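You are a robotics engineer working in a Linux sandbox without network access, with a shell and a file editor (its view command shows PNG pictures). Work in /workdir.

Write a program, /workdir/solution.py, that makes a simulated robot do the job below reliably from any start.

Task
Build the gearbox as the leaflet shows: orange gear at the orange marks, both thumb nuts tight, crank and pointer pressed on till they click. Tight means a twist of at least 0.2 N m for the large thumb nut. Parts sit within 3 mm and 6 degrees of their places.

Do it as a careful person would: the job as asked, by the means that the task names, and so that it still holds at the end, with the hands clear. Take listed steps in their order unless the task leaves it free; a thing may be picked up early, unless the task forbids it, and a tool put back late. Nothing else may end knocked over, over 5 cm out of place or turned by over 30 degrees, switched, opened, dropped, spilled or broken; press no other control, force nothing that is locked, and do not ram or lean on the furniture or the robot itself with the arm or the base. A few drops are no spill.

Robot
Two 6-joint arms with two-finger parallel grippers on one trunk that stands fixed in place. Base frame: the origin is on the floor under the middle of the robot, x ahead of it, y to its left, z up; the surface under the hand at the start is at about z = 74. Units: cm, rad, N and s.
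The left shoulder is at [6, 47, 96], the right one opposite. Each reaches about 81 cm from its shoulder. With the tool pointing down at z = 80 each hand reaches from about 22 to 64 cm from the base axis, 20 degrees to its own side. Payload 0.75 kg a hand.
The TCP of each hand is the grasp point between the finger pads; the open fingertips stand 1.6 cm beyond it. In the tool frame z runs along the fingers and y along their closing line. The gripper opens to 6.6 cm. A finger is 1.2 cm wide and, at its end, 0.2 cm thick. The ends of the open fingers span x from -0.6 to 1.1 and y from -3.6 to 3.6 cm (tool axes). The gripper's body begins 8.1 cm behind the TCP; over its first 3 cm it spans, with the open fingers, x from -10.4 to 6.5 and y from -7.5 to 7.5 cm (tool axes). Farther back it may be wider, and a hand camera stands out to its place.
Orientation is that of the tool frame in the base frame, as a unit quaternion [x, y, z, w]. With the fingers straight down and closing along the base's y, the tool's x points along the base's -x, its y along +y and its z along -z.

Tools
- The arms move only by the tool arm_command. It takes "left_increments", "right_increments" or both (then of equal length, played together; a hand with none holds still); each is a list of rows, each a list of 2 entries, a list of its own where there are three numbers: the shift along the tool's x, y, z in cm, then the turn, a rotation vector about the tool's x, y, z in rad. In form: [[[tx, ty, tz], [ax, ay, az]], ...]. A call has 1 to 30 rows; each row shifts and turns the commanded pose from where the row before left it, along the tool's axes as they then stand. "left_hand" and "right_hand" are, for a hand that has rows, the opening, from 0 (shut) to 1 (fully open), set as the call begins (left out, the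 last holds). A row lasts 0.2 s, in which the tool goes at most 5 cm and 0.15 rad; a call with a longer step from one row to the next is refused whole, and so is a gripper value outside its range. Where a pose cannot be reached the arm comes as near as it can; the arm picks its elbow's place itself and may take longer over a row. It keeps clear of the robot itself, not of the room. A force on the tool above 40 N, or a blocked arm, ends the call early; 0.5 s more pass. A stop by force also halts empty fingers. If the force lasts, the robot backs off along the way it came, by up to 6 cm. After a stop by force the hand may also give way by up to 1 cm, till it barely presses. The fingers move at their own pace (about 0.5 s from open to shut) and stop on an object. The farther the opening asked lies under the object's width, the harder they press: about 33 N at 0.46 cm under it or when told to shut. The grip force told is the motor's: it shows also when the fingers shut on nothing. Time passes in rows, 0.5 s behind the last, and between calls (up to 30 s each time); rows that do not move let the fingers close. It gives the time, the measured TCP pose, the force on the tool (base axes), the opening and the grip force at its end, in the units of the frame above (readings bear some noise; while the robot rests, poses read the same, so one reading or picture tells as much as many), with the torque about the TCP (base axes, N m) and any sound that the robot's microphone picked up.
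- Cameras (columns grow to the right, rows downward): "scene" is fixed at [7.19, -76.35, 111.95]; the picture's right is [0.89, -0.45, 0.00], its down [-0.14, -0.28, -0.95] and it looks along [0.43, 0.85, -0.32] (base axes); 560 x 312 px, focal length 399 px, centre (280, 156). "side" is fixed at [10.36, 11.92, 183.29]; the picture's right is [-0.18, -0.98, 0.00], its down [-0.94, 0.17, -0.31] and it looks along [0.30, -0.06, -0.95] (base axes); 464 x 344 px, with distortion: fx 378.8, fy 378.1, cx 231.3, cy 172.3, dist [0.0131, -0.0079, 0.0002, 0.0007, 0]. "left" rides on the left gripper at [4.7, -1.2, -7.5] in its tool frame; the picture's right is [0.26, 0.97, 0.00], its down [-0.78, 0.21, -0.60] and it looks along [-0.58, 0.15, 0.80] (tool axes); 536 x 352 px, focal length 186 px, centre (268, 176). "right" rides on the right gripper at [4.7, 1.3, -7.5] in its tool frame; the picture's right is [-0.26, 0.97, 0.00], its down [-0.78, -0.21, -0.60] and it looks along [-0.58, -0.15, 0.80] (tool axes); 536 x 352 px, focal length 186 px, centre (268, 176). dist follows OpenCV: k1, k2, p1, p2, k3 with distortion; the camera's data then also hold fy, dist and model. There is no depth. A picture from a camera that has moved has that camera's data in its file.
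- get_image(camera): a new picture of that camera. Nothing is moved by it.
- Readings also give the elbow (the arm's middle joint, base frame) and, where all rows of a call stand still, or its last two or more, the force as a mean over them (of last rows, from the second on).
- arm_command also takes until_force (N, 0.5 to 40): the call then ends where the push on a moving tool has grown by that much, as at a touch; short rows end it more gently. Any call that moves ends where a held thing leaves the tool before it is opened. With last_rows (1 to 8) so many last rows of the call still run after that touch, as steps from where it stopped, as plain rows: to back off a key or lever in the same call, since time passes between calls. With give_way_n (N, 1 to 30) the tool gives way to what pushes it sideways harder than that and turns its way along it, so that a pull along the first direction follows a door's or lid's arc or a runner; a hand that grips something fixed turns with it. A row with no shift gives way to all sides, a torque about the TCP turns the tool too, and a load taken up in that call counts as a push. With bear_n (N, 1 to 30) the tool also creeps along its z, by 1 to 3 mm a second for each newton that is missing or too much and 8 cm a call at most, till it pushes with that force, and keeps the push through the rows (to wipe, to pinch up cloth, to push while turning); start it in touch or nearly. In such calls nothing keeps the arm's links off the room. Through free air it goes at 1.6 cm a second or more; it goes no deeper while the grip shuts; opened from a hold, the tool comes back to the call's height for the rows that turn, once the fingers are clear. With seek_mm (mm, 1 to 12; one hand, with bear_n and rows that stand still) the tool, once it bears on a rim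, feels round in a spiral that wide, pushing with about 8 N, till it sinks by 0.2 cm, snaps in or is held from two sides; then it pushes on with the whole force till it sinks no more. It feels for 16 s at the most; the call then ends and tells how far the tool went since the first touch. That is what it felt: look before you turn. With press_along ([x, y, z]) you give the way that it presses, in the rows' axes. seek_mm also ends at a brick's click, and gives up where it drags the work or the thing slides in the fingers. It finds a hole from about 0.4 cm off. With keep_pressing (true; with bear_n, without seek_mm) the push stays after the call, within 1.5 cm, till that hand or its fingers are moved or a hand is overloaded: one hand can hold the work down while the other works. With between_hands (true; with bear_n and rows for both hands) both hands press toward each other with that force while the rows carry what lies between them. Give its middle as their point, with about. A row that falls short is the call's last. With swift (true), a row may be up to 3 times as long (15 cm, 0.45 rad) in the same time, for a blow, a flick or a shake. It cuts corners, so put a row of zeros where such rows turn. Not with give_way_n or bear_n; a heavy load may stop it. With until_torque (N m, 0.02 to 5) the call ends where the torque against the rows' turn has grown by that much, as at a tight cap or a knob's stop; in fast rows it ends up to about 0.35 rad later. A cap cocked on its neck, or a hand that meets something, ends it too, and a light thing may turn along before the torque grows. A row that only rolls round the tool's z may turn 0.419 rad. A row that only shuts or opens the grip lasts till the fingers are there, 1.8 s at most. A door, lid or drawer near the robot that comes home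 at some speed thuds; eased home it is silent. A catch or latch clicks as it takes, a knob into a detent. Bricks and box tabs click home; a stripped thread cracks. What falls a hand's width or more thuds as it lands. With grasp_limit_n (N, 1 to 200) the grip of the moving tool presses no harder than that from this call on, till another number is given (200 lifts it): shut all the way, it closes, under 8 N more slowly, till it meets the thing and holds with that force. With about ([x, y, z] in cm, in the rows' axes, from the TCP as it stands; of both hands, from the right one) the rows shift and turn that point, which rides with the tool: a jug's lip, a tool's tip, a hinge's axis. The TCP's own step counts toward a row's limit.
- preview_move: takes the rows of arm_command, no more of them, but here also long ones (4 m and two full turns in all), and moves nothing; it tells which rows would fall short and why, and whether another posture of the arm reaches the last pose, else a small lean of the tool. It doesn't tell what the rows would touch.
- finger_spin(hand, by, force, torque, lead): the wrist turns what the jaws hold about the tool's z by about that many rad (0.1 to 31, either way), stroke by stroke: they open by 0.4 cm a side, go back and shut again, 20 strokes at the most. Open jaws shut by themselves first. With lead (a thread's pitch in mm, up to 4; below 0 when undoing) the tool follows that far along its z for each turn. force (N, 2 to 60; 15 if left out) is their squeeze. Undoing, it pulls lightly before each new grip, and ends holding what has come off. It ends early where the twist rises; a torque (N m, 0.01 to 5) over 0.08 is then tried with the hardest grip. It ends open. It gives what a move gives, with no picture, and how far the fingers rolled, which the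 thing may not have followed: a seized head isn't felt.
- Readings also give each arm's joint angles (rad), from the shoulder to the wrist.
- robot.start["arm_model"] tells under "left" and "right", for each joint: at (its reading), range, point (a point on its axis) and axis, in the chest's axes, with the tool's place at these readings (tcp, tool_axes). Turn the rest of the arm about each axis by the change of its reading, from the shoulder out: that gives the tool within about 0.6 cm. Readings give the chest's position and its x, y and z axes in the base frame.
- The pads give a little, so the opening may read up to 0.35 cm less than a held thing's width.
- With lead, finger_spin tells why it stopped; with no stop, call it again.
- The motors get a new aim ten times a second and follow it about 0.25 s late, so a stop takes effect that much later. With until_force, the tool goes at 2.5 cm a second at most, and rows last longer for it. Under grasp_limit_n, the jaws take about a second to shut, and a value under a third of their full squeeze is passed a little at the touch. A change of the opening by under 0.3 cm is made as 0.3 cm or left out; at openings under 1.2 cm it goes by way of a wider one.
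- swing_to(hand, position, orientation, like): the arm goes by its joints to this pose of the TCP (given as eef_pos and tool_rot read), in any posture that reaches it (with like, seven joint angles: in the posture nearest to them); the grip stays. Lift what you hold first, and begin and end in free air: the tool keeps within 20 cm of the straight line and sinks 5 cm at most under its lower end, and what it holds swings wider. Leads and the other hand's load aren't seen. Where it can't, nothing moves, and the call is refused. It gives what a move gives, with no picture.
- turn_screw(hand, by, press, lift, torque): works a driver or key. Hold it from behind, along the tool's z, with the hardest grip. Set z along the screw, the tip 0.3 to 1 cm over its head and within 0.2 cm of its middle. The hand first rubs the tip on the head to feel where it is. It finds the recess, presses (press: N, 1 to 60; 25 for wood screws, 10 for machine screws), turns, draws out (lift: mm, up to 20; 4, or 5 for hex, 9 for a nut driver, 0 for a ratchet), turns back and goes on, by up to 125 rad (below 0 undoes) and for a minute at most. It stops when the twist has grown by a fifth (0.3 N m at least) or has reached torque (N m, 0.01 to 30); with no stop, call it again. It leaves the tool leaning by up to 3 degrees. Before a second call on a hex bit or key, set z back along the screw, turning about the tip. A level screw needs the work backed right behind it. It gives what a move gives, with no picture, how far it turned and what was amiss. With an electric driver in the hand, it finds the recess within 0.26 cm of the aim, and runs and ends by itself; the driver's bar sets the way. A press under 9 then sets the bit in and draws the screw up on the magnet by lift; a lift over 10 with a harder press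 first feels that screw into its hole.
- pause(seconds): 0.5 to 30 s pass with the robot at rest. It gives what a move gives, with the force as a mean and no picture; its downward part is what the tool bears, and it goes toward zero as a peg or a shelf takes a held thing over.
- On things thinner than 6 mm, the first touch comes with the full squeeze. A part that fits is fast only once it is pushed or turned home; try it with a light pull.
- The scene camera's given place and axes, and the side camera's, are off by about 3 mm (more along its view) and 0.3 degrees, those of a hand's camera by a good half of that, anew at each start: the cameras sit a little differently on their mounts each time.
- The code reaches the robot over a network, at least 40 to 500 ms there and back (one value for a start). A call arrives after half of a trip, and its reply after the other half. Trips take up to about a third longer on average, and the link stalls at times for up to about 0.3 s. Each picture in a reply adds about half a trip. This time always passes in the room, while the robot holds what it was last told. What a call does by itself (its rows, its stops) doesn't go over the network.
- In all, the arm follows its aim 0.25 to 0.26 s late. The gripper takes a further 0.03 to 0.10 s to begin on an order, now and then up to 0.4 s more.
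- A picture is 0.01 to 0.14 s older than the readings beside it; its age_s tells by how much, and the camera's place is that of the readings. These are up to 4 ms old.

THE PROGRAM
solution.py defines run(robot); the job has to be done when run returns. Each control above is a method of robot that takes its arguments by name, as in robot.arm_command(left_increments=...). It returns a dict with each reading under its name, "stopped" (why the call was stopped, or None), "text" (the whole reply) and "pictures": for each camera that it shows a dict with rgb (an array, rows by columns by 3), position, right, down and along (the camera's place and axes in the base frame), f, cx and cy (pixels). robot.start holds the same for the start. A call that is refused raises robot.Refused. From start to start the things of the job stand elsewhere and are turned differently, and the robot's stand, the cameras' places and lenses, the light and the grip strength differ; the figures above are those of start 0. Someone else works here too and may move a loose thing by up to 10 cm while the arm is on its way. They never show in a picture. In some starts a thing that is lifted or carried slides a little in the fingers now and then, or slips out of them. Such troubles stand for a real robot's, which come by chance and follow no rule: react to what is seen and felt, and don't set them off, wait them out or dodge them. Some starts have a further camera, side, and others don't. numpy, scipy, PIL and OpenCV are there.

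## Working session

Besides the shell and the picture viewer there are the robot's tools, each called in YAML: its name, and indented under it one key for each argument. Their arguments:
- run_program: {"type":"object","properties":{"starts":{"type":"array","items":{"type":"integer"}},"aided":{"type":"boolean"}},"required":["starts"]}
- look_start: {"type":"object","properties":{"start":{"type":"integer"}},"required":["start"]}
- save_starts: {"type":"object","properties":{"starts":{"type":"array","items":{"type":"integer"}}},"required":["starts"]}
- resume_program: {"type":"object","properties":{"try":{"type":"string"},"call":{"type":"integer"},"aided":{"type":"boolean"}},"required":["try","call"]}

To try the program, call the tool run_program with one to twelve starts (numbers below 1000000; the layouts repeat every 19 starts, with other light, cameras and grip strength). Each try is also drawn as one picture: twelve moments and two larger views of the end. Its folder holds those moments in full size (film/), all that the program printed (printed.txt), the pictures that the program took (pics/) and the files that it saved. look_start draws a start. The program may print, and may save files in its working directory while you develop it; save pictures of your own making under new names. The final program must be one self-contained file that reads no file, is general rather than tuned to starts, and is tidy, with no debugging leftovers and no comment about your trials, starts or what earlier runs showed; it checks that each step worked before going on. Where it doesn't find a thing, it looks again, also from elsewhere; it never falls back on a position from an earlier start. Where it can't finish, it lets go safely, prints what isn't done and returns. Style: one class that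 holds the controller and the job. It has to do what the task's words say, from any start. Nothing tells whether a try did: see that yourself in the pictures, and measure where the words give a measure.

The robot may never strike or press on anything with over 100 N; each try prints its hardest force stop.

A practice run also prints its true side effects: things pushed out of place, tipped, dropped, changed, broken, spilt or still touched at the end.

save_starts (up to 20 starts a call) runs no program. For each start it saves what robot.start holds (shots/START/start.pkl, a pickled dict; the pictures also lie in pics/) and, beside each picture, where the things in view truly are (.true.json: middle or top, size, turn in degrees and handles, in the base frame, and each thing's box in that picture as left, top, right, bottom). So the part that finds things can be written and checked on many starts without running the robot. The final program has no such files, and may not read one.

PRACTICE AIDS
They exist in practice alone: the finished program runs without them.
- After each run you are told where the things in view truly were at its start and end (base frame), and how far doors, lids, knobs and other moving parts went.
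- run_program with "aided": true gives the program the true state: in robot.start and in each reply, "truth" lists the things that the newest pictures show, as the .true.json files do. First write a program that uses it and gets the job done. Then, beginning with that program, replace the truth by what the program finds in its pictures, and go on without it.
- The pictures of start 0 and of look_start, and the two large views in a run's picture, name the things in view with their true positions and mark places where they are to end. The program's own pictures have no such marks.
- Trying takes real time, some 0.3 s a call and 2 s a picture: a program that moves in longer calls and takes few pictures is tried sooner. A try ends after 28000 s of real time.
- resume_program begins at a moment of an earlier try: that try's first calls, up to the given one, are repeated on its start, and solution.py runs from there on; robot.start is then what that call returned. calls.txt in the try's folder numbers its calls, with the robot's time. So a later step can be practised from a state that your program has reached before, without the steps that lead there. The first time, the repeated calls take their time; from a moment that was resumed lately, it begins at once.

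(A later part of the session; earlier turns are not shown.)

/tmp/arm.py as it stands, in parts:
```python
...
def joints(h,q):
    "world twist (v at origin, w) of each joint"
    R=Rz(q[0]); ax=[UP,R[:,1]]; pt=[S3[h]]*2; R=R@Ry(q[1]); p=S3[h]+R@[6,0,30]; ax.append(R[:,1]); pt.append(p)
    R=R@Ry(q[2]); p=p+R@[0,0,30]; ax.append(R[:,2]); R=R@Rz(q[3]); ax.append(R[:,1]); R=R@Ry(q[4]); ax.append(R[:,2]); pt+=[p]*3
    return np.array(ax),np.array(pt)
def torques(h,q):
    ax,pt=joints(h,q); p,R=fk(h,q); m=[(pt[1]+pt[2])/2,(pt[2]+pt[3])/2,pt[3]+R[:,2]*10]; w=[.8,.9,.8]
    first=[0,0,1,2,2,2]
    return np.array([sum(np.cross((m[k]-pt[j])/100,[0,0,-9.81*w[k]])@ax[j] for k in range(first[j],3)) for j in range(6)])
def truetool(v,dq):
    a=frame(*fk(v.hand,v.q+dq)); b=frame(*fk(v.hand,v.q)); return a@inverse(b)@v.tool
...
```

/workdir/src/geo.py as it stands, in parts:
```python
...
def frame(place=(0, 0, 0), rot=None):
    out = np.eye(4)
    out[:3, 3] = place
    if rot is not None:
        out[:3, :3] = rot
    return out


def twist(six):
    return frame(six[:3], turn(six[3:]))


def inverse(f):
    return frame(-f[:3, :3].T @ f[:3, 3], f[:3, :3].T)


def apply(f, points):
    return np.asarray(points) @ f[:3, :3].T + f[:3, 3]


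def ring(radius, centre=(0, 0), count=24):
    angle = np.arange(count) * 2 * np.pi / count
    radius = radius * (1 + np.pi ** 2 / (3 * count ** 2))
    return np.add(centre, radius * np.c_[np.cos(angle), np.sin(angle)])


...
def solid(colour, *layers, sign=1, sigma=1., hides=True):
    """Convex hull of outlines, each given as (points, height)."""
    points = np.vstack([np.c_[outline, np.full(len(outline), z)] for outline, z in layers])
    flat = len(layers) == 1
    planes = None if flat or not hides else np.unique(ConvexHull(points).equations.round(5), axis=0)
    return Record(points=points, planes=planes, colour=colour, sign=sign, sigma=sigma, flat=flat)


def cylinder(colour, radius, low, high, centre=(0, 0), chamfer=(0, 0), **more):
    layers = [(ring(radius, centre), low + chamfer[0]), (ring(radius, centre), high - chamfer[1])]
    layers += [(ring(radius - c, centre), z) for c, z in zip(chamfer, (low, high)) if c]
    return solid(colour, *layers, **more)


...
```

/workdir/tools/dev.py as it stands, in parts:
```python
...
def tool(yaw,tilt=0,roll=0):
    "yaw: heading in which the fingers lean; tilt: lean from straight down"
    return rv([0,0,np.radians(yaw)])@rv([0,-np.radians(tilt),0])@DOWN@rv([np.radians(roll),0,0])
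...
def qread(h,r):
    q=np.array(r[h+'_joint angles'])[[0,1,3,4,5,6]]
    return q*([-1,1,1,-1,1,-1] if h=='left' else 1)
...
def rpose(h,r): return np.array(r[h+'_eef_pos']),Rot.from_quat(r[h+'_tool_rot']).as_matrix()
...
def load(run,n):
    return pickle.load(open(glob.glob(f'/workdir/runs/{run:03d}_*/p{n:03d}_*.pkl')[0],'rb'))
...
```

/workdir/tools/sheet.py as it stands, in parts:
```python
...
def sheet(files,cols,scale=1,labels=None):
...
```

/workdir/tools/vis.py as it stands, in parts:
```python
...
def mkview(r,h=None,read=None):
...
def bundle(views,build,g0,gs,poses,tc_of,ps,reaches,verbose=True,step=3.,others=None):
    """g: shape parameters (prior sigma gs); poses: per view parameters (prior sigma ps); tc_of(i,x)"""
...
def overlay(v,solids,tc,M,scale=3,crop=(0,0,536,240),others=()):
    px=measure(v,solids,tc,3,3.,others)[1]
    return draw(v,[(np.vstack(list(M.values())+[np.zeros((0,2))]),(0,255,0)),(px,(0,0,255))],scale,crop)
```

```bash
cd /workdir; cat > /tmp/arm2.py <<'E'
import sys; sys.path.insert(0,'tools'); sys.path.insert(0,'/tmp')
from arm import *
O=pickle.load(open('/tmp/armfit.pkl','rb'))
def Jt(v):
    ax,pt=joints(v.hand,v.q); R=v.tool[:3,:3]; p=v.tool[:3,3]
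    return np.array([np.r_[R.T@np.cross(a,p-c),R.T@a] for a,c in zip(ax,pt)]).T
def err(a,b):
    d=inverse(a)@b; return np.r_[d[:3,3],lg(d[:3,:3])]
def model(v,x,k):
    tau=torques(v.hand,v.q)
    dq=x[:6]+x[6:12]*tau+x[24:30]*np.tanh(tau/.02)
    w=frame([48,0,74])@twist(x[18:24])@frame([-48,0,-74])
    return w@truetool(v,dq)@twist(x[12:18])
for name,sg in dict(off=[.04]*6+[1e-6]*6+[.2]*3+[.004]*3+[.04,.04,.02,1e-5,1e-5,.005]+[1e-6]*6,flex=[.04]*6+[1e-6,.004,.006,.03,.03,1e-6]+[.2]*3+[.004]*3+[.04,.04,.02,1e-5,1e-5,.005]+[1e-6,1e-6,1e-6,.01,1e-6,1e-6]).items():
  sg=np.array(sg); print(name); ALL=[]
  for k,W in O.items():
    W=[v for v in W if v.n>50]
    for v in W: v.C=np.linalg.inv(v.info/6+1e-3*np.eye(6)); v.S=np.linalg.inv(np.linalg.cholesky(v.C+Jt(v)@np.diag([.001]*6)**2@Jt(v).T+np.diag([.01]*3+[.0005]*3)**2))
    f=lambda z: np.concatenate([v.S@err(model(v,z*sg,k),v.true) for v in W]+[z])
    r=least_squares(f,np.zeros(30),loss='soft_l1'); x=r.x*sg
    E=np.array([err(model(v,x,k),v.true) for v in W]); Q=np.array([np.linalg.solve(Jt(v),e) for v,e in zip(W,E)])
    print(k,round(r.cost),'off',(x[:6]*1e3).round(0),'flex',(x[7:11]*1e3).round(1),'mount',x[12:15].round(2),(x[15:18]*1e3).round(1),'bl',(x[27]*1e3).round(1),'rms',(np.median(np.abs(E),0)*1.48*[10,10,10,1e3,1e3,1e3]).round(1))
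    if name=='flex' and k in[(9,'left'),(9,'right')]:
        for i,(v,q) in enumerate(zip(W,Q)): Ji=np.linalg.inv(Jt(v)); print('   ',v.q.round(2),'dir',np.sign(v.q-W[i-1].q).astype(int),(q*1e3).round(1),(np.sqrt(np.diag(Ji@v.C@Ji.T))*1e3).round(1),torques(v.hand,v.q)[1:5].round(2))
E
time python /tmp/arm2.py
```

```text
off
(9, 'left') 4 off [ 14.   1. -10. -29.  21. -45.] flex [-0. -0. -0.  0.] mount [-0.09  0.11  0.1 ] [-1.2 -3.5 -0.3] bl -0.0 rms [0.7 0.6 1.  5.4 4.9 1.1]
(9, 'right') 12 off [  -8.    8.   -7.    2.   19. -105.] flex [-0.  0.  0.  0.] mount [-0.12  0.2  -0.01] [ 0.3  0.1 -0.4] bl -0.0 rms [1.3 0.5 0.4 2.7 7.3 2.4]
(0, 'left') 9 off [ 13.  -4.  -1. -42.   4. -30.] flex [-0. -0.  0. -0.] mount [ 0.04  0.05 -0.27] [ 0.6 -0.3 -0.3] bl 0.0 rms [1.  1.  1.4 4.2 7.1 4.4]
(0, 'right') 10 off [-6. -1.  2. 21. -2.  3.] flex [ 0.  0. -0.  0.] mount [ 0.11 -0.01 -0.42] [ 1.8 -1.5  0. ] bl -0.0 rms [0.6 1.  1.2 5.4 4.6 2.6]
(3, 'left') 10 off [-10.   3.  -7.  35.  11.  34.] flex [-0. -0. -0.  0.] mount [-0.15 -0.13 -0.06] [-7.2 -3.3  0.2] bl -0.0 rms [0.6 1.5 0.6 9.  2.6 2. ]
(3, 'right') 11 off [-11.  -3.   5.  28.   3.  -7.] flex [-0.  0. -0. -0.] mount [-0.15 -0.01  0.19] [-0.4 -1.4 -0. ] bl -0.0 rms [1.5 0.8 0.7 3.5 6.6 3.1]
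(12, 'left') 9 off [ 11.   6. -13. -14.  31.  17.] flex [-0. -0.  0.  0.] mount [ 0.12 -0.09 -0.15] [-4.1  3.4  0.2] bl 0.0 rms [0.6 0.7 0.7 5.6 5.5 2.3]
(12, 'right') 10 off [ 27.   1.  -0. -71. -10. -38.] flex [-0.  0. -0.  0.] mount [-0.04  0.12 -0.08] [-0.9  0.1 -0.3] bl 0.0 rms [1.4 1.5 0.9 6.3 6.8 3.4]
flex
(9, 'left') 4 off [ 14.   6.  -4. -29.  21. -46.] flex [-0.3 -2.1 -9.  -2.9] mount [-0.08  0.12  0.03] [-0.8 -2.7 -0.3] bl 0.4 rms [0.7 0.6 1.  6.1 5.  1.2]
    [-0.6   0.53  1.49 -0.6   0.9   1.34] dir [ 1 -1  1 -1 -1  1] [ 1.4 -1.3  1.9 -1.8  0.6  3.9] [10.6 22.5 39.8 12.9 42.8 19.2] [7.72 3.55 0.31 0.1 ]
    [-0.85  0.82  0.77 -0.14  1.35  0.88] dir [-1  1 -1  1  1 -1] [ -0.9  -6.9  18.5   1.2 -16.9   2.5] [ 19.2  66.5 132.1  30.7  99.   10.2] [9.2  3.83 0.11 0.15]
    [-1.11  0.87  0.7   0.2   1.43 -0.98] dir [-1  1 -1  1  1 -1] [-2.5  2.4 -4.3  3.2  3.4 -3.2] [ 8.9 18.7 41.3 14.6 29.  14.1] [ 9.32  3.79 -0.16  0.1 ]
    [-0.92  0.69  1.03 -0.02  1.18 -0.3 ] dir [ 1 -1  1 -1 -1  1] [ -4.1  -6.7  18.3   7.8 -18.4  -7. ] [ 17.6  59.8 129.9  33.1 113.2  26.5] [8.71 3.82 0.01 0.19]
    [-1.14  0.8   0.97  0.4   1.18 -1.04] dir [-1  1 -1  1 -1 -1] [ -2.2   5.4 -12.    0.7  11.2  -0.7] [ 6.7 10.2 23.9 13.7 19.5 14. ] [ 9.07  3.76 -0.28  0.12]
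    [-0.95  0.66  1.18  0.13  0.97 -0.65] dir [ 1 -1  1 -1 -1  1] [ -0.7  -3.9  12.5   3.9 -14.7  -2.4] [ 6.7 10.8 26.8 16.2 26.8 14.3] [ 8.56  3.79 -0.08  0.24]
    [-0.62  0.66  1.25 -0.58  0.99  1.27] dir [ 1 -1  1 -1  1  1] [ 0.5  4.5 -8.3  0.7  7.7 -2.1] [ 9.1 27.5 45.7 10.8 41.2 16.6] [8.46 3.7  0.34 0.13]
    [-0.89  0.78  0.9  -0.1   1.25  0.72] dir [-1  1 -1  1  1 -1] [-2.2 -5.1 10.2  3.9 -8.1 -2. ] [13.4 39.3 82.7 23.2 69.4 11.4] [9.04 3.81 0.08 0.16]
    [-1.01  0.81  0.77  0.21  1.35 -0.56] dir [-1  1 -1  1  1 -1] [-1.4 -5.1  9.7  2.5 -6.9 -2. ] [11.  38.9 83.3 22.2 59.2 21.6] [ 9.18  3.85 -0.16  0.16]
    [-0.98  0.7   1.09  0.1   1.19 -0.62] dir [ 1 -1  1 -1 -1 -1] [ -1.8  -5.5  13.7   4.7 -12.9  -3.9] [10.  25.8 63.1 22.  60.3 18.1] [ 8.65  3.71 -0.07  0.12]
    [-1.01  0.65  1.35  0.13  0.61 -0.13] dir [-1 -1  1  1 -1  1] [ -1.8  -2.8  12.1  12.8 -15.1  -8.5] [ 7.9  7.2 22.2 34.  27.  29.2] [ 8.48  3.75 -0.05  0.4 ]
    [-0.91  0.7   1.07 -0.01  1.17 -0.26] dir [ 1  1 -1 -1  1 -1] [ -5.   -4.5  14.   10.7 -15.1 -11.2] [ 27.9  48.1 108.3  55.6 101.   45.9] [8.68 3.77 0.   0.16]
    [-1.03  0.76  1.02  0.28  1.14 -0.72] dir [-1  1 -1  1 -1 -1] [-0.9 -4.1  8.9  3.6 -6.7 -3.8] [ 7.5 22.2 52.9 21.1 45.9 20.1] [ 8.94  3.78 -0.19  0.16]
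    [-0.97  0.88  0.74  0.08  1.42  0.42] dir [ 1  1 -1 -1  1  1] [ -2.5 -13.   28.2   5.2 -22.3  -4.3] [ 11.8  51.4 111.8  23.7  85.7  16.1] [ 9.31  3.75 -0.06  0.08]
(9, 'right') 10 off [  -8.    4.   -8.    3.   18. -106.] flex [ 0.3  0.7 14.9 13.8] mount [-0.13  0.22  0.08] [ 0.2 -0.7 -0.4] bl -1.3 rms [1.  0.6 0.5 2.1 6.  2. ]
    [ 0.43  0.41  1.63  0.65  0.98 -1.63] dir [-1  1 -1  1  1 -1] [-0.5  0.9 -2.8  0.   3.6  4.6] [33.8 47.5 82.  38.4 79.3 64. ] [ 7.04  3.43 -0.35  0.01]
    [ 0.77  0.48  1.48 -0.11  0.99  0.9 ] dir [ 1  1 -1 -1  1  1] [  5.5  -5.2  10.4 -10.7  -9.5  10.4] [ 7.3  8.3 16.2 14.6 15.1 14.9] [7.5  3.57 0.06 0.15]
    [ 0.91  0.49  1.48 -0.09  0.93  0.82] dir [ 1  1  1  1 -1 -1] [  4.8 -10.9  22.9 -10.3 -20.3   8.3] [ 6.4  9.8 19.1 13.9 17.9 13.8] [7.57 3.58 0.05 0.19]
    [ 0.67  0.82  0.9   0.23  1.44 -0.98] dir [-1  1 -1  1  1 -1] [ 1.   1.3 -3.9 -3.3  3.3  3.6] [ 19.1  59.5 106.4  29.5  81.   21.8] [ 8.98  3.62 -0.18 -0.02]
    [ 0.75  0.74  1.03  0.22  1.32 -0.74] dir [ 1 -1  1 -1 -1  1] [-1.3 -2.7  5.8  0.4 -3.8 -5.5] [23.1 43.2 83.3 34.6 73.7 30.3] [ 8.73  3.65 -0.16  0.04]
    [ 0.55  0.34  1.64  0.35  0.94 -0.68] dir [-1 -1  1  1 -1  1] [-3.   1.3  0.1  3.6  0.3 -4.9] [ 31.   52.3  95.7  38.4 103.6  47.1] [ 6.78  3.55 -0.2   0.14]
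    [ 0.66  0.85  0.63  0.16  1.66 -0.53] dir [ 1  1 -1 -1  1  1] [  0.5   7.9 -14.9  -0.8   8.6   3.6] [ 47.8 167.5 300.2  72.6 194.2  25.2] [ 9.13  3.66 -0.13 -0.01]
    [ 0.82  0.55  1.32 -0.02  1.05  0.02] dir [ 1 -1  1 -1 -1  1] [ 0.5 -2.4  4.5 -4.2 -3.3  1.7] [23.9 42.1 87.2 46.7 83.2 41.6] [7.97 3.68 0.01 0.17]
    [ 0.42  0.05  2.17 -0.26  0.66  0.56] dir [-1 -1  1 -1 -1  1] [  5.6  -1.2  11.6 -16.2 -18.5  20.5] [16.7  9.7 21.6 34.4 28.2 46.4] [4.67 3.15 0.1  0.19]
    [ 0.29  0.4   1.63  0.14  1.14 -0.35] dir [-1  1 -1  1  1 -1] [ 2.4  1.5 -1.7 -1.9  0.8  1.8] [13.9 27.9 44.1 19.3 44.9 23.7] [ 6.81  3.28 -0.09 -0.03]
    [ 0.1  -0.25  2.48  0.48  0.56 -0.8 ] dir [-1 -1  1  1 -1 -1] [-0.6 -8.9  5.9  1.   0.1 -1.2] [ 51.7  28.6  41.8 106.5  61.1 147.9] [ 2.86  3.21 -0.15  0.21]
    [ 0.39 -0.1   2.21  0.    0.76 -0.05] dir [ 1  1 -1 -1  1  1] [ -2.   -5.7   9.7   3.6 -10.4  -5.5] [41.  21.7 45.2 60.8 57.1 88.1] [3.99 3.36 0.   0.21]
    [ 0.39  0.16  1.94  0.15  0.89 -0.22] dir [ 0  1 -1  1  1 -1] [  1.   -3.4   9.6  -0.6 -12.7  -1.2] [17.5 18.3 32.6 26.  37.2 37.2] [ 5.5   3.28 -0.08  0.11]
    [ 0.77  0.07  2.12 -0.63  0.84  1.73] dir [ 1 -1  1 -1 -1  1] [  3.2  -0.9   7.9 -12.1  -5.3  14.5] [18.3 14.1 24.2 35.2 23.9 47.2] [4.82 3.16 0.28 0.01]
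    [ 0.56  0.24  1.86 -0.25  0.9   1.01] dir [-1  1 -1  1  1 -1] [ 3.4 -0.5  3.6 -6.4 -5.4  9.5] [15.3 14.  26.4 29.6 26.3 37.9] [5.96 3.32 0.13 0.11]
    [ 0.45 -0.09  2.18 -0.18  0.77  0.55] dir [-1 -1  1  1 -1 -1] [  2.7  -3.9  12.6  -6.6 -17.6   7.9] [27.2 14.5 29.5 42.1 34.7 60.5] [4.08 3.41 0.08 0.21]
    [ 0.22  0.16  1.87  0.18  1.03 -0.48] dir [-1  1 -1  1  1 -1] [ 1.2 -3.8  7.8  1.4 -9.3 -3.1] [26.9 32.4 53.9 34.2 58.1 48.7] [ 5.57  3.35 -0.11  0.05]
    [ 0.6   0.22  1.87 -0.17  0.92  0.41] dir [ 1  1 -1 -1 -1  1] [-0.7  0.   0.7 -0.1 -0.7 -0.5] [15.6 17.8 27.7 26.9 28.6 35. ] [5.87 3.29 0.09 0.09]
(0, 'left') 8 off [ 14.  -1.  -1. -43.   6. -29.] flex [-0.6  0.  14.3 -5.6] mount [ 0.03  0.03 -0.18] [-0.1 -0.9 -0.2] bl -0.7 rms [1.  0.9 1.4 4.  5.7 3.7]
(0, 'right') 8 off [ -5.  -4. -13.  20.  -5.   3.] flex [-0.2  5.8 -0.   2.6] mount [ 0.08 -0.02 -0.36] [ 1.9 -1.8  0. ] bl 0.3 rms [0.8 0.6 0.8 3.3 4.  2.5]
(3, 'left') 8 off [-10.  16.   1.  35.  13.  33.] flex [-0.9 -3.9 -8.5  4.4] mount [-0.1  -0.11 -0.16] [-5.9 -2.7  0.2] bl -0.7 rms [0.6 1.1 0.9 6.9 1.9 1.5]
(3, 'right') 9 off [-11.  10. -10.  28.   5.  -7.] flex [ -1.    2.8  -5.7 -12.1] mount [-0.14 -0.    0.03] [-1.3 -2.3 -0.1] bl 0.1 rms [0.9 0.6 0.6 2.8 3.5 3.8]
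(12, 'left') 8 off [ 11.  14.  -9. -15.  33.  17.] flex [-0.7 -2.  -1.2  3. ] mount [ 0.12 -0.08 -0.16] [-4.   2.7  0.2] bl 0.5 rms [0.6 0.7 0.5 5.3 5.  1.8]
(12, 'right') 10 off [ 27.   4.  -4. -71. -10. -38.] flex [-0.3  0.7 -0.3  3.3] mount [-0.04  0.12 -0.07] [-1.1 -0.4 -0.3] bl 0.2 rms [1.4 1.5 1.  6.8 6.9 3.6]
real	0m48.136s
user	0m48.027s
sys	0m0.063s
```

```bash
cd /workdir; cp /tmp/arm.py tools/arm.py; cat > tools/cal9.py <<'E'
from arm import *
OFF={'left':([14,1,-10,-29,21,-45],[-.09,.11,.1,-.0012,-.0035,-.0003]),'right':([-8,8,-7,2,19,-105],[-.12,.2,-.01,.0003,.0001,-.0004])}
def view9(n,run=4):
    r=load(run,n); v=mkview(r); o,m=OFF[v.hand]; v.true=truetool(v,np.array(o)*1e-3)@twist(np.array(m)); v.truth=r['truth']; return v
def tooth(colour,n,k,phase,prof,z0,z1,**kw):
    a=phase+2*np.pi*k/n; P=np.array([(r,s*w) for r,w in prof for s in(-1,1)])@np.array([[np.cos(a),np.sin(a)],[-np.sin(a),np.cos(a)]])
    return solid(colour,(P,z0),(P,z1),hides=False,**kw)
E
cat > /tmp/gear.py <<'E'
import sys; sys.path.insert(0,'tools')
from cal9 import *
ims=[]
for col,ns,H,z0,z1,zs in (('blue',(1,2,3),7.7,1.7,2.5,6.1),('yellow',(7,8,6,4),7.7,2.7,3.5,6.1),('green',(11,12,13),9.3,3.7,4.5,6.1),('orange',(16,17,18),9.3,1.7,2.6,6.1)):
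    V=[view9(n) for n in ns]; t=[t for t in V[0].truth if col in t['name']][0]; print(t)
    T=frame([*t['centre'][:2],t['foot_top_z'][0]])
    N=10 if col=='orange' else 22; rp=N*.125
    def build(g,i):
        ph,x,y,z0,z1,zs,r0,r1,ra,wt,wp,c=g
        so=[cylinder(col,r0,0,H,(x,y),(c,c),hides=False),cylinder(col,r1,z1-.1,zs,(x,y),hides=False),cylinder(col,rp-.31,z0,z1,(x,y),hides=False)]
        for k in range(N):
            s=tooth(col,N,k,ph,[(rp-.4,wp+.05),(rp,wp),(ra,wt)],z0,z1); s.points=s.points+[x,y,0]; so.append(s)
        if col in('blue','yellow'): so.append(cylinder(col,1.5,z1,z1+1.1,(x,y),hides=False,sigma=100.))
        return so
    tc=lambda i,x: inverse(V[i].true@twist(x)@V[i].mount)@T
    best=None
    for ph in np.arange(4)*2*np.pi/N/4:
        g0=[ph,0,0,z0,z1,zs,.5,.75,rp+.22,.06,.17,.08]
        g,X,M,R,sd=bundle(V,build,g0,[.1,.1,.1,.4,.4,.3]+[0]*6,[np.zeros(6)]*len(V),tc,[.08]*3+[.005]*3,[6,4],verbose=False,step=4)
        sc=sum((np.abs(r)<.5).sum() for r in R)
        if best is None or sc>best[0]: best=sc,g
    g,X,M,R,sd=bundle(V,build,best[1],[.1,.1,.1,.4,.4,.3,.1,.1,.1,.03,.03,.03],[np.zeros(6)]*len(V),tc,[.08]*3+[.005]*3,[5,4,3,3],verbose=False,step=2)
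    print(col,g,'\n     ',sd[:12],[np.median(np.abs(r)).round(2).item() for r in R]); print(np.array(X))
    ims+=[overlay(V[i],build(g,i),tc(i,X[i]),M[i],3,(195,0,345,170)) for i in range(3)]
cv2.imwrite('view/a.png',sheet(ims,4))
E
time python /tmp/gear.py
```

```text
{'name': 'blue gear shaft', 'centre': [34.4, -2.0, 77.8], 'size': [5.9, 5.9, 7.7], 'yaw': 96.0, 'tilt': 0, 'foot_top_z': [74.0, 81.7]}
blue [ 0.107 -0.07  -0.156  1.785  2.488  5.945  0.469  0.734  2.952  0.063  0.122  0.095] 
      [0.004 0.052 0.053 0.043 0.04  0.053 0.014 0.015 0.016 0.012 0.01  0.027] [0.18, 0.16, 0.23]
[[-0.042 -0.016 -0.06   0.002  0.001 -0.002]
 [ 0.001 -0.04   0.016  0.003 -0.001 -0.002]
 [ 0.073  0.102  0.029  0.     0.005 -0.001]]
{'name': 'yellow gear shaft', 'centre': [33.2, 23.2, 77.8], 'size': [5.9, 5.9, 7.7], 'yaw': -67.0, 'tilt': 0, 'foot_top_z': [74.0, 81.7]}
yellow [ 0.112  0.013 -0.17   2.809  3.514  6.113  0.478  0.74   2.981  0.054  0.122  0.105] 
      [0.003 0.044 0.04  0.037 0.031 0.116 0.009 0.048 0.012 0.008 0.007 0.023] [0.23, 1.24, 0.31, 0.28]
[[ 0.006 -0.001 -0.041  0.     0.002 -0.001]
 [-0.015 -0.023  0.001  0.     0.    -0.001]
 [ 0.025  0.075 -0.032 -0.     0.003  0.001]
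 [-0.032  0.016  0.009  0.004  0.004 -0.   ]]
{'name': 'green gear shaft', 'centre': [42.8, 40.7, 78.6], 'size': [5.9, 5.9, 9.3], 'yaw': -139.0, 'tilt': 0, 'foot_top_z': [74.0, 83.3]}
green [-0.005 -0.062  0.024  3.81   4.471  5.958  0.467  0.733  2.975  0.058  0.14   0.087] 
      [0.004 0.059 0.042 0.051 0.046 0.104 0.011 0.084 0.015 0.014 0.011 0.027] [0.18, 0.17, 0.22]
[[ 0.004  0.004  0.001  0.001  0.002  0.   ]
 [ 0.01  -0.081  0.015  0.004  0.001 -0.002]
 [ 0.021  0.094  0.041 -0.002  0.001 -0.002]]
{'name': 'orange gear shaft', 'centre': [55.5, 16.7, 79.0], 'size': [2.9, 2.8, 9.3], 'yaw': -62.0, 'tilt': 0, 'foot_top_z': [74.4, 83.7]}
orange [ 0.194 -0.025 -0.032  1.641  2.469  5.92   0.467  0.735  1.465  0.059  0.152  0.091] 
      [0.014 0.059 0.05  0.072 0.064 0.063 0.011 0.012 0.019 0.022 0.025 0.027] [0.37, 0.19, 0.17]
[[-0.054 -0.038 -0.024  0.004 -0.    -0.   ]
 [ 0.031  0.003 -0.001  0.003  0.002 -0.003]
 [ 0.031  0.059  0.006  0.     0.001 -0.003]]
real	0m5.987s
user	0m5.951s
sys	0m0.124s
```

View /workdir/view/a.png

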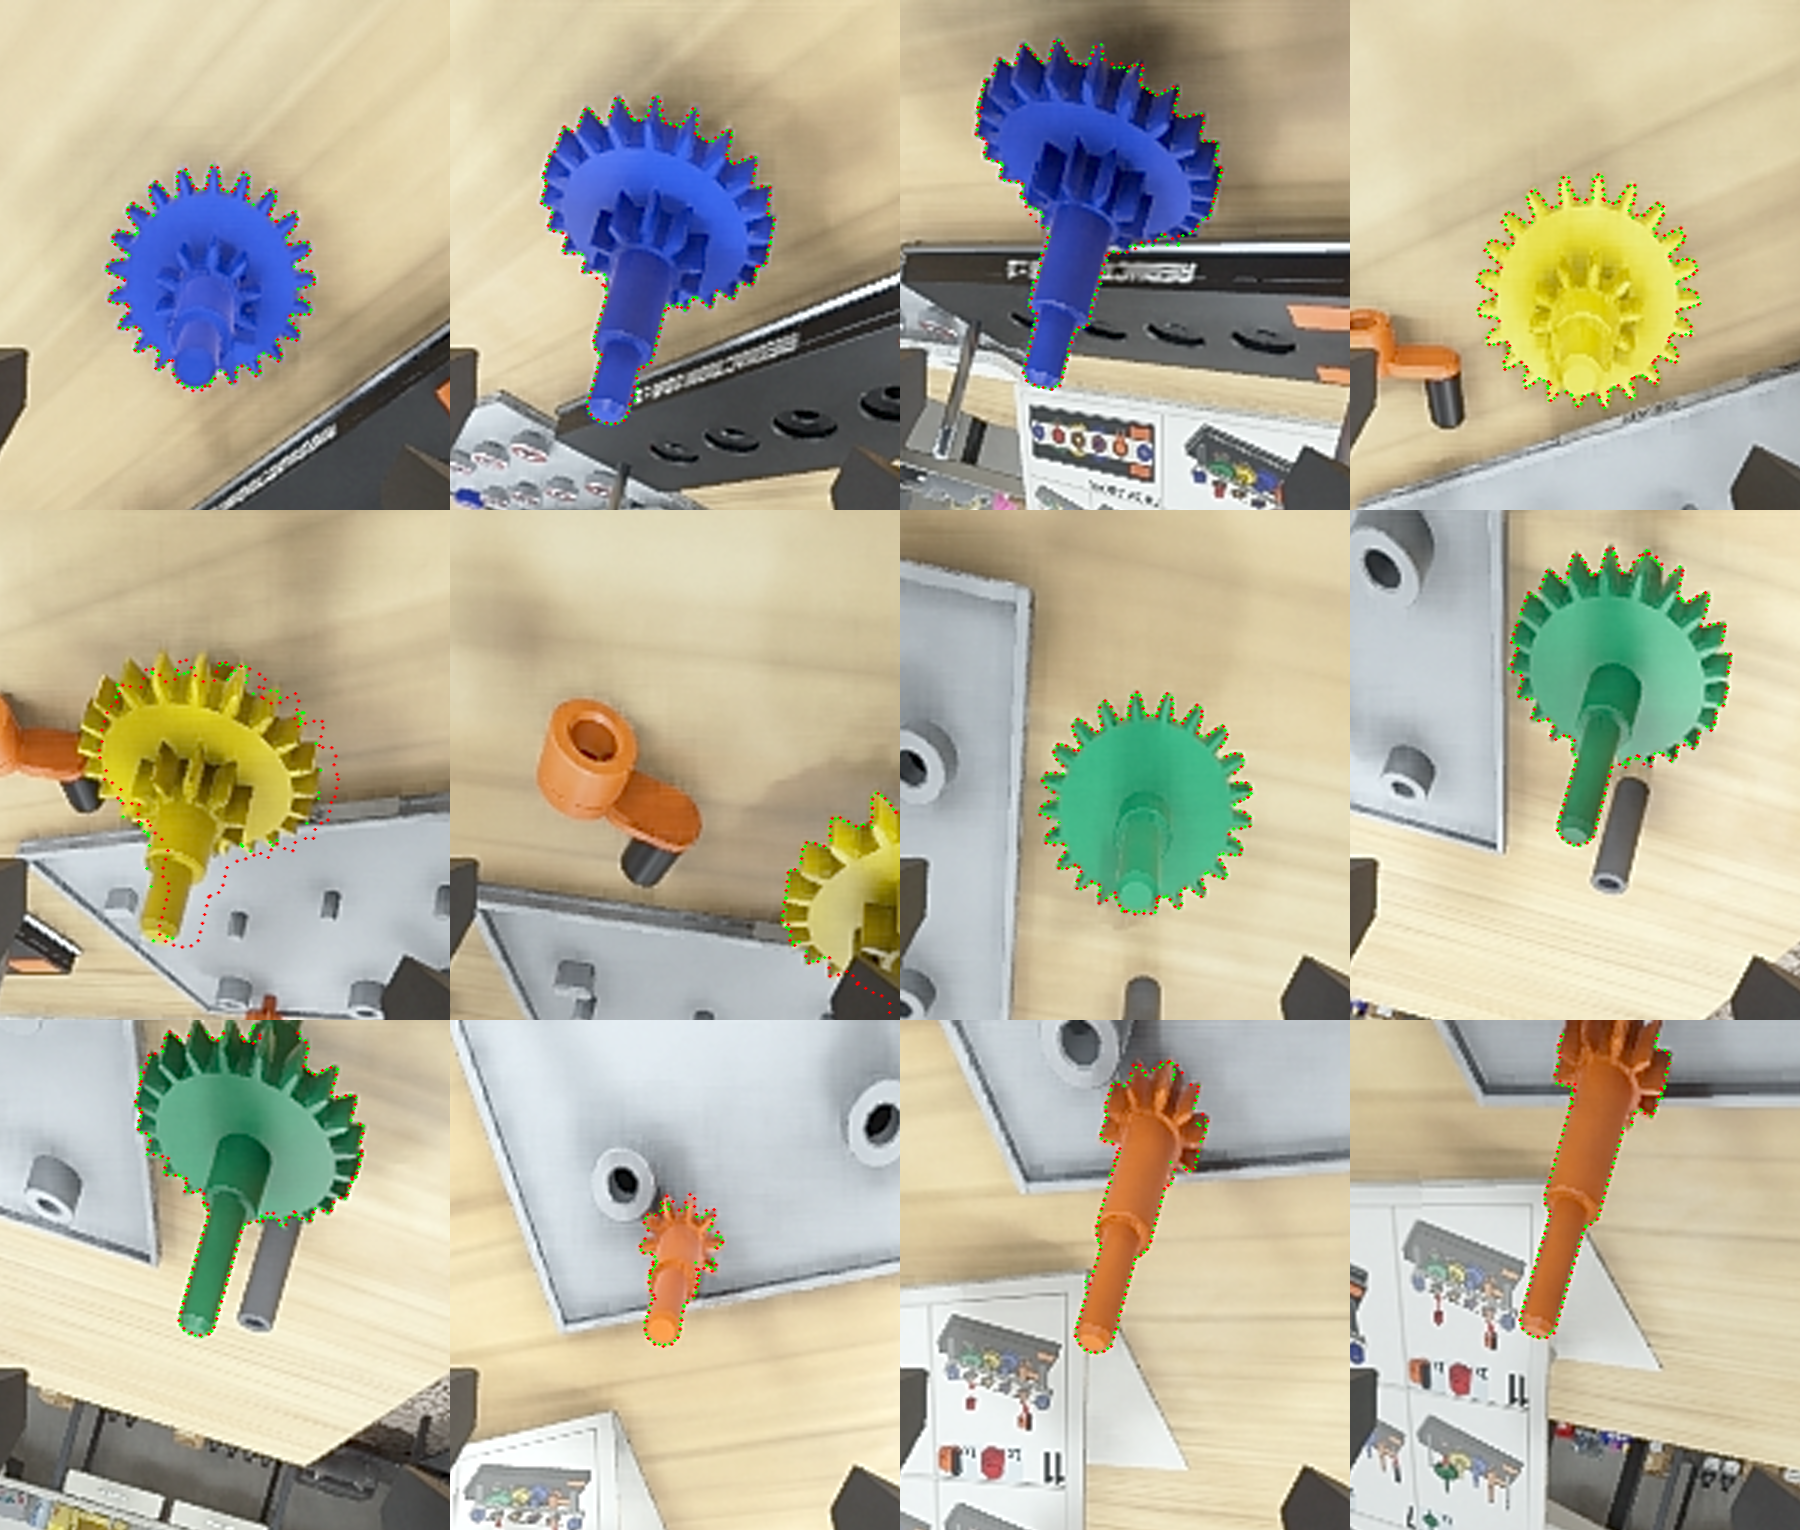

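```bash
cd /workdir; cat > /tmp/v.py <<'E'
import sys; sys.path.insert(0,'tools')
from cal9 import *
for n in (7,8,9): 
    r=load(4,n); print(n,r['age_s'],r['read']['stopped'],[t['centre'] for t in r['truth'] if 'yellow' in t['name']],rpose('left',r['read'])[0],r['cmd']['left'][0],mkview(r).mount[:3,3],qread('left',r['read']))
ims=[]
for n in (4,5,6,9,10,26,27,31,32,28,29,30):
    r=load(4,n); ims.append(gam(bgr(r),.75)[45:145,218:318])
a=sheet(ims,6,3.1)
b=sheet([gam(bgr(load(4,n)),.9)[:200,60:476] for n in (33,34,35)],3,1.49)
cv2.imwrite('view/a.png',np.vstack([a[:,:1860],b[:,:1860]]))
E
python /tmp/v.py
```

```text
7 0.076 None [[33.2, 23.2, 77.8]] [33.13 22.85 85.62] [33.116 23.274 85.017] [ 4.815 -1.263 -7.45 ] [-0.724  0.173  2.086 -0.009  0.778  0.003]
8 0.089 None [[33.2, 23.2, 77.8]] [30.15 25.51 84.29] [30.102 25.911 83.684] [ 4.875 -1.248 -7.486] [-0.728 -0.012  2.683 -0.012 -0.243  0.005]
9 0.078 None [[33.2, 23.2, 77.8]] [28.65 31.76 80.46] [28.417 32.225 80.   ] [ 4.789 -1.254 -7.395] [-0.581  0.127  2.403 -0.026  0.59   0.023]
```

View /workdir/view/a.png

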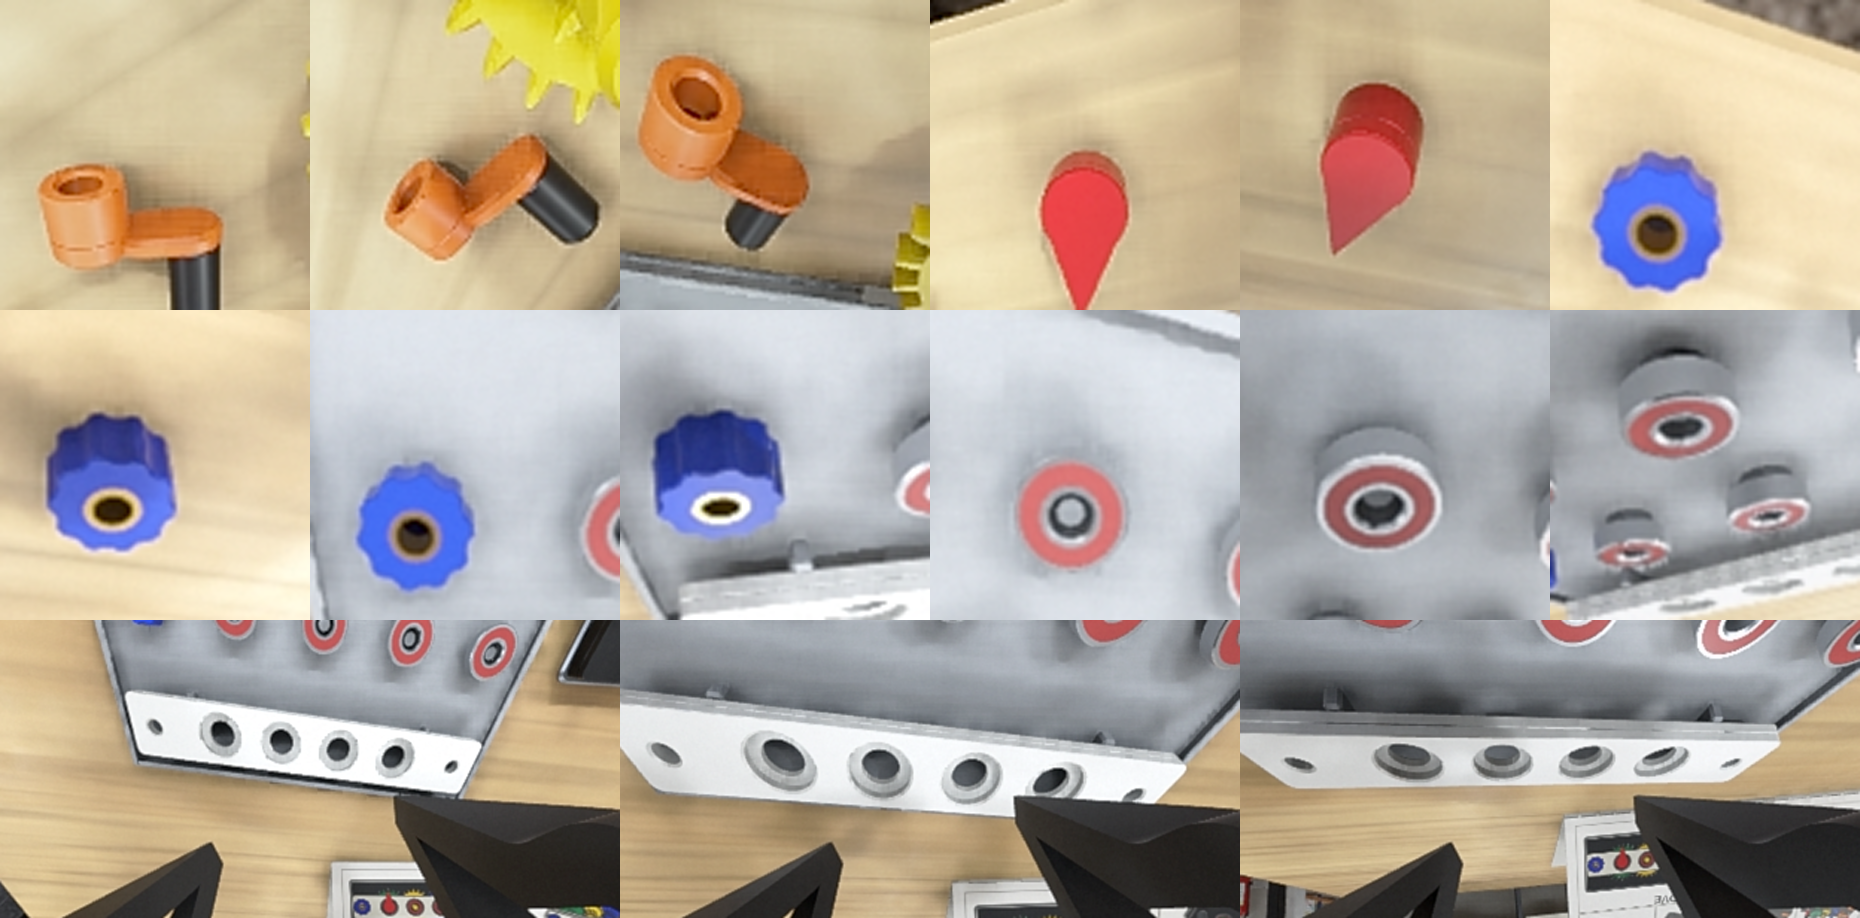

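```bash
cd /workdir; cat > /tmp/small.py <<'E'
import sys; sys.path.insert(0,'tools')
from cal9 import *
ims=[]
def hit(v,px,z):
    c=v.true@v.mount; d=c[:3,:3]@np.r_[(np.array(px)-v.centre)/v.f,1]; return c[:3,3]+d*(z-c[2,3])/d[2]
def run(name,ns,build,g0,gs,T,reach=(8,6,4,3,3),crop=(208,40,328,160)):
    V=[view9(n) for n in ns]; tc=lambda i,x: inverse(V[i].true@twist(x)@V[i].mount)@T
    g,X,M,R,sd=bundle(V,build,g0,gs,[np.zeros(6)]*len(V),tc,[.06]*3+[.004]*3,reach,verbose=False,step=2)
    print(name,g,'\n     ',sd[:len(g)],[np.median(np.abs(r)).round(2).item() for r in R])
    ims.extend(overlay(V[i],build(g,i),tc(i,X[i]),M[i],3,crop) for i in range(len(V))); return g
def moved(so,T):
    for s in so: s.points=apply(T,s.points); s.planes=None if s.planes is None else np.unique(ConvexHull(s.points).equations.round(5),axis=0)
    return so
# pointer
v=view9(9); p=hit(v,(268,112),76); tip=hit(v,(267,148),76); a=np.arctan2(*(tip-p)[1::-1])
def pointer(g,i):
    x,y,a,r,H,L,t=g
    return moved([cylinder('red',r,0,H,chamfer=(.05,0)),solid('red',(np.vstack([ring(r),[L,0]]),H-t),(np.vstack([ring(r),[L,0]]),H))],frame([x,y,0],Rz(a)))
run('pointer',(9,10),pointer,[0,0,a,1.05,2,2.5,.3],[.3,.3,.2,.2,.5,.5,.2],frame([*p[:2],74]))
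# nuts
def nut(g,i):
    x,y,r,H,ri,ro=g
    return moved([cylinder('blue',r,0,H,chamfer=(.08,.08)),solid('blue',(ring(ro),H),sign=-1)],frame([x,y,0]))
p=hit(view9(26),(253,119),75.3); run('nut',(26,27),nut,[0,0,1.3,1.3,.3,.55],[.3,.3,.2,.5,0,.2],frame([*p[:2],74]))
p=hit(view9(31),(252,118),75.7); run('nut2',(31,32),nut,[0,0,1.3,1.3,.3,.55],[.3,.3,.2,.5,0,.2],frame([*p[:2],74.4]))
# bearing
v=view9(28); p=hit(v,(263,111),75.7); t=min([t for t in v.truth if 'red' in t['name']],key=lambda t:np.linalg.norm(p-t['centre'])); print(t)
def bear(g,i):
    x,y,ro,ri,z=g; return moved([solid('seal',(ring(ro),z)),solid('seal',(ring(ri),z),sign=-1)],frame([x,y,0]))
run('bearing',(28,29,30),bear,[0,0,1.1,.66,.8],[.1,.1,.2,.2,.03],frame([*t['centre'][:2],74.9]))
# sleeve
v=view9(14); p=hit(v,(278,106),79); t=min([t for t in v.truth if 'sleeve' in t['name']],key=lambda t:np.linalg.norm(p-t['centre'])); print(t)
def sl(g,i):
    x,y,ro,H,c=g; return moved([cylinder('dark',ro,0,H,chamfer=(c,c))],frame([x,y,0]))
run('sleeve',(14,15),sl,[0,0,.8,5,.05],[.1,.1,.2,.1,0],frame([*t['centre'][:2],74]))
# crank
v=view9(4); hub=hit(v,(245,114),75); kn=hit(v,(281,138),74.7); k0=hit(v,(281,120),74.7); z=kn-k0; z/=np.linalg.norm(z); x=np.cross(UP,z); x*=np.sign(x@(kn-hub)); T=frame(hub-z*1,np.c_[x,np.cross(z,x),z]); print(T)
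def crank(g,i):
    r,H,t,L,w,rk,Hk,dz=g[6:]
    arm=np.vstack([ring(w),ring(w,(L,0))])
    return moved([cylinder('orange',r,0,H,chamfer=(.05,.05)),solid('orange',(arm,H-t+dz),(arm,H+dz)),cylinder('dark',rk,H+dz,H+Hk,(L,0),chamfer=(0,.1))],twist(g[:6]))
g=run('crank',(4,5,6),crank,[0]*6+[1.05,2,.45,2.4,.7,.6,2,0],[.5]*3+[.2]*3+[.2,.3,.2,.4,.2,.2,.4,.1],T,(10,8,6,5,4,3,3)); print(T@twist(g[:6]))
cv2.imwrite('view/a.png',sheet(ims,5))
E
time python /tmp/small.py
```

```text
pointer [ 0.282 -0.179 -0.272  0.933  1.573  2.574  0.362] 
      [0.054 0.046 0.011 0.012 0.065 0.083 0.167] [0.15, 0.13]
nut [ 0.09  -0.029  1.308  1.271  0.3    0.581] 
      [0.055 0.046 0.015 0.048 0.    0.013] [0.34, 0.45]
nut2 [-0.034 -0.027  1.305  1.296  0.3    0.52 ] 
      [0.058 0.046 0.014 0.038 0.    0.021] [0.5, 0.45]
{'name': 'red-sealed bearing', 'centre': [43.1, -33.1, 75.3], 'size': [2.6, 2.6, 0.8], 'yaw': -92.0, 'tilt': 0, 'foot_top_z': [74.9, 75.7]}
bearing [-0.08  -0.012  1.13   0.647  0.788] 
      [0.046 0.036 0.009 0.019 0.028] [0.23, 0.16, 0.25]
{'name': 'pillar sleeve', 'centre': [51.6, 42.2, 76.5], 'size': [1.6, 1.6, 5.0], 'yaw': -120.0, 'tilt': 0, 'foot_top_z': [74.0, 79.0]}
sleeve [0.071 0.117 0.783 4.974 0.05 ] 
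      [0.054 0.049 0.012 0.055 0.   ] [0.2, 0.12]
[[ 0.439  0.     0.899 31.58 ]
 [ 0.899  0.    -0.439 15.721]
 [-0.     1.     0.    75.   ]
 [ 0.     0.     0.     1.   ]]
crank [-0.027  0.089  0.256  0.099  0.034 -0.019  0.943  1.605  0.441  2.414  0.68   0.627  2.133 -0.041] 
      [0.049 0.108 0.068 0.025 0.012 0.02  0.015 0.04  0.052 0.036 0.028 0.014 0.067 0.04 ] [0.13, 0.12, 0.12]
[[ 0.407  0.098  0.908 31.798]
 [ 0.913 -0.024 -0.407 15.584]
 [-0.018  0.995 -0.099 75.089]
 [ 0.     0.     0.     1.   ]]
real	0m2.442s
user	0m2.486s
sys	0m0.147s
```

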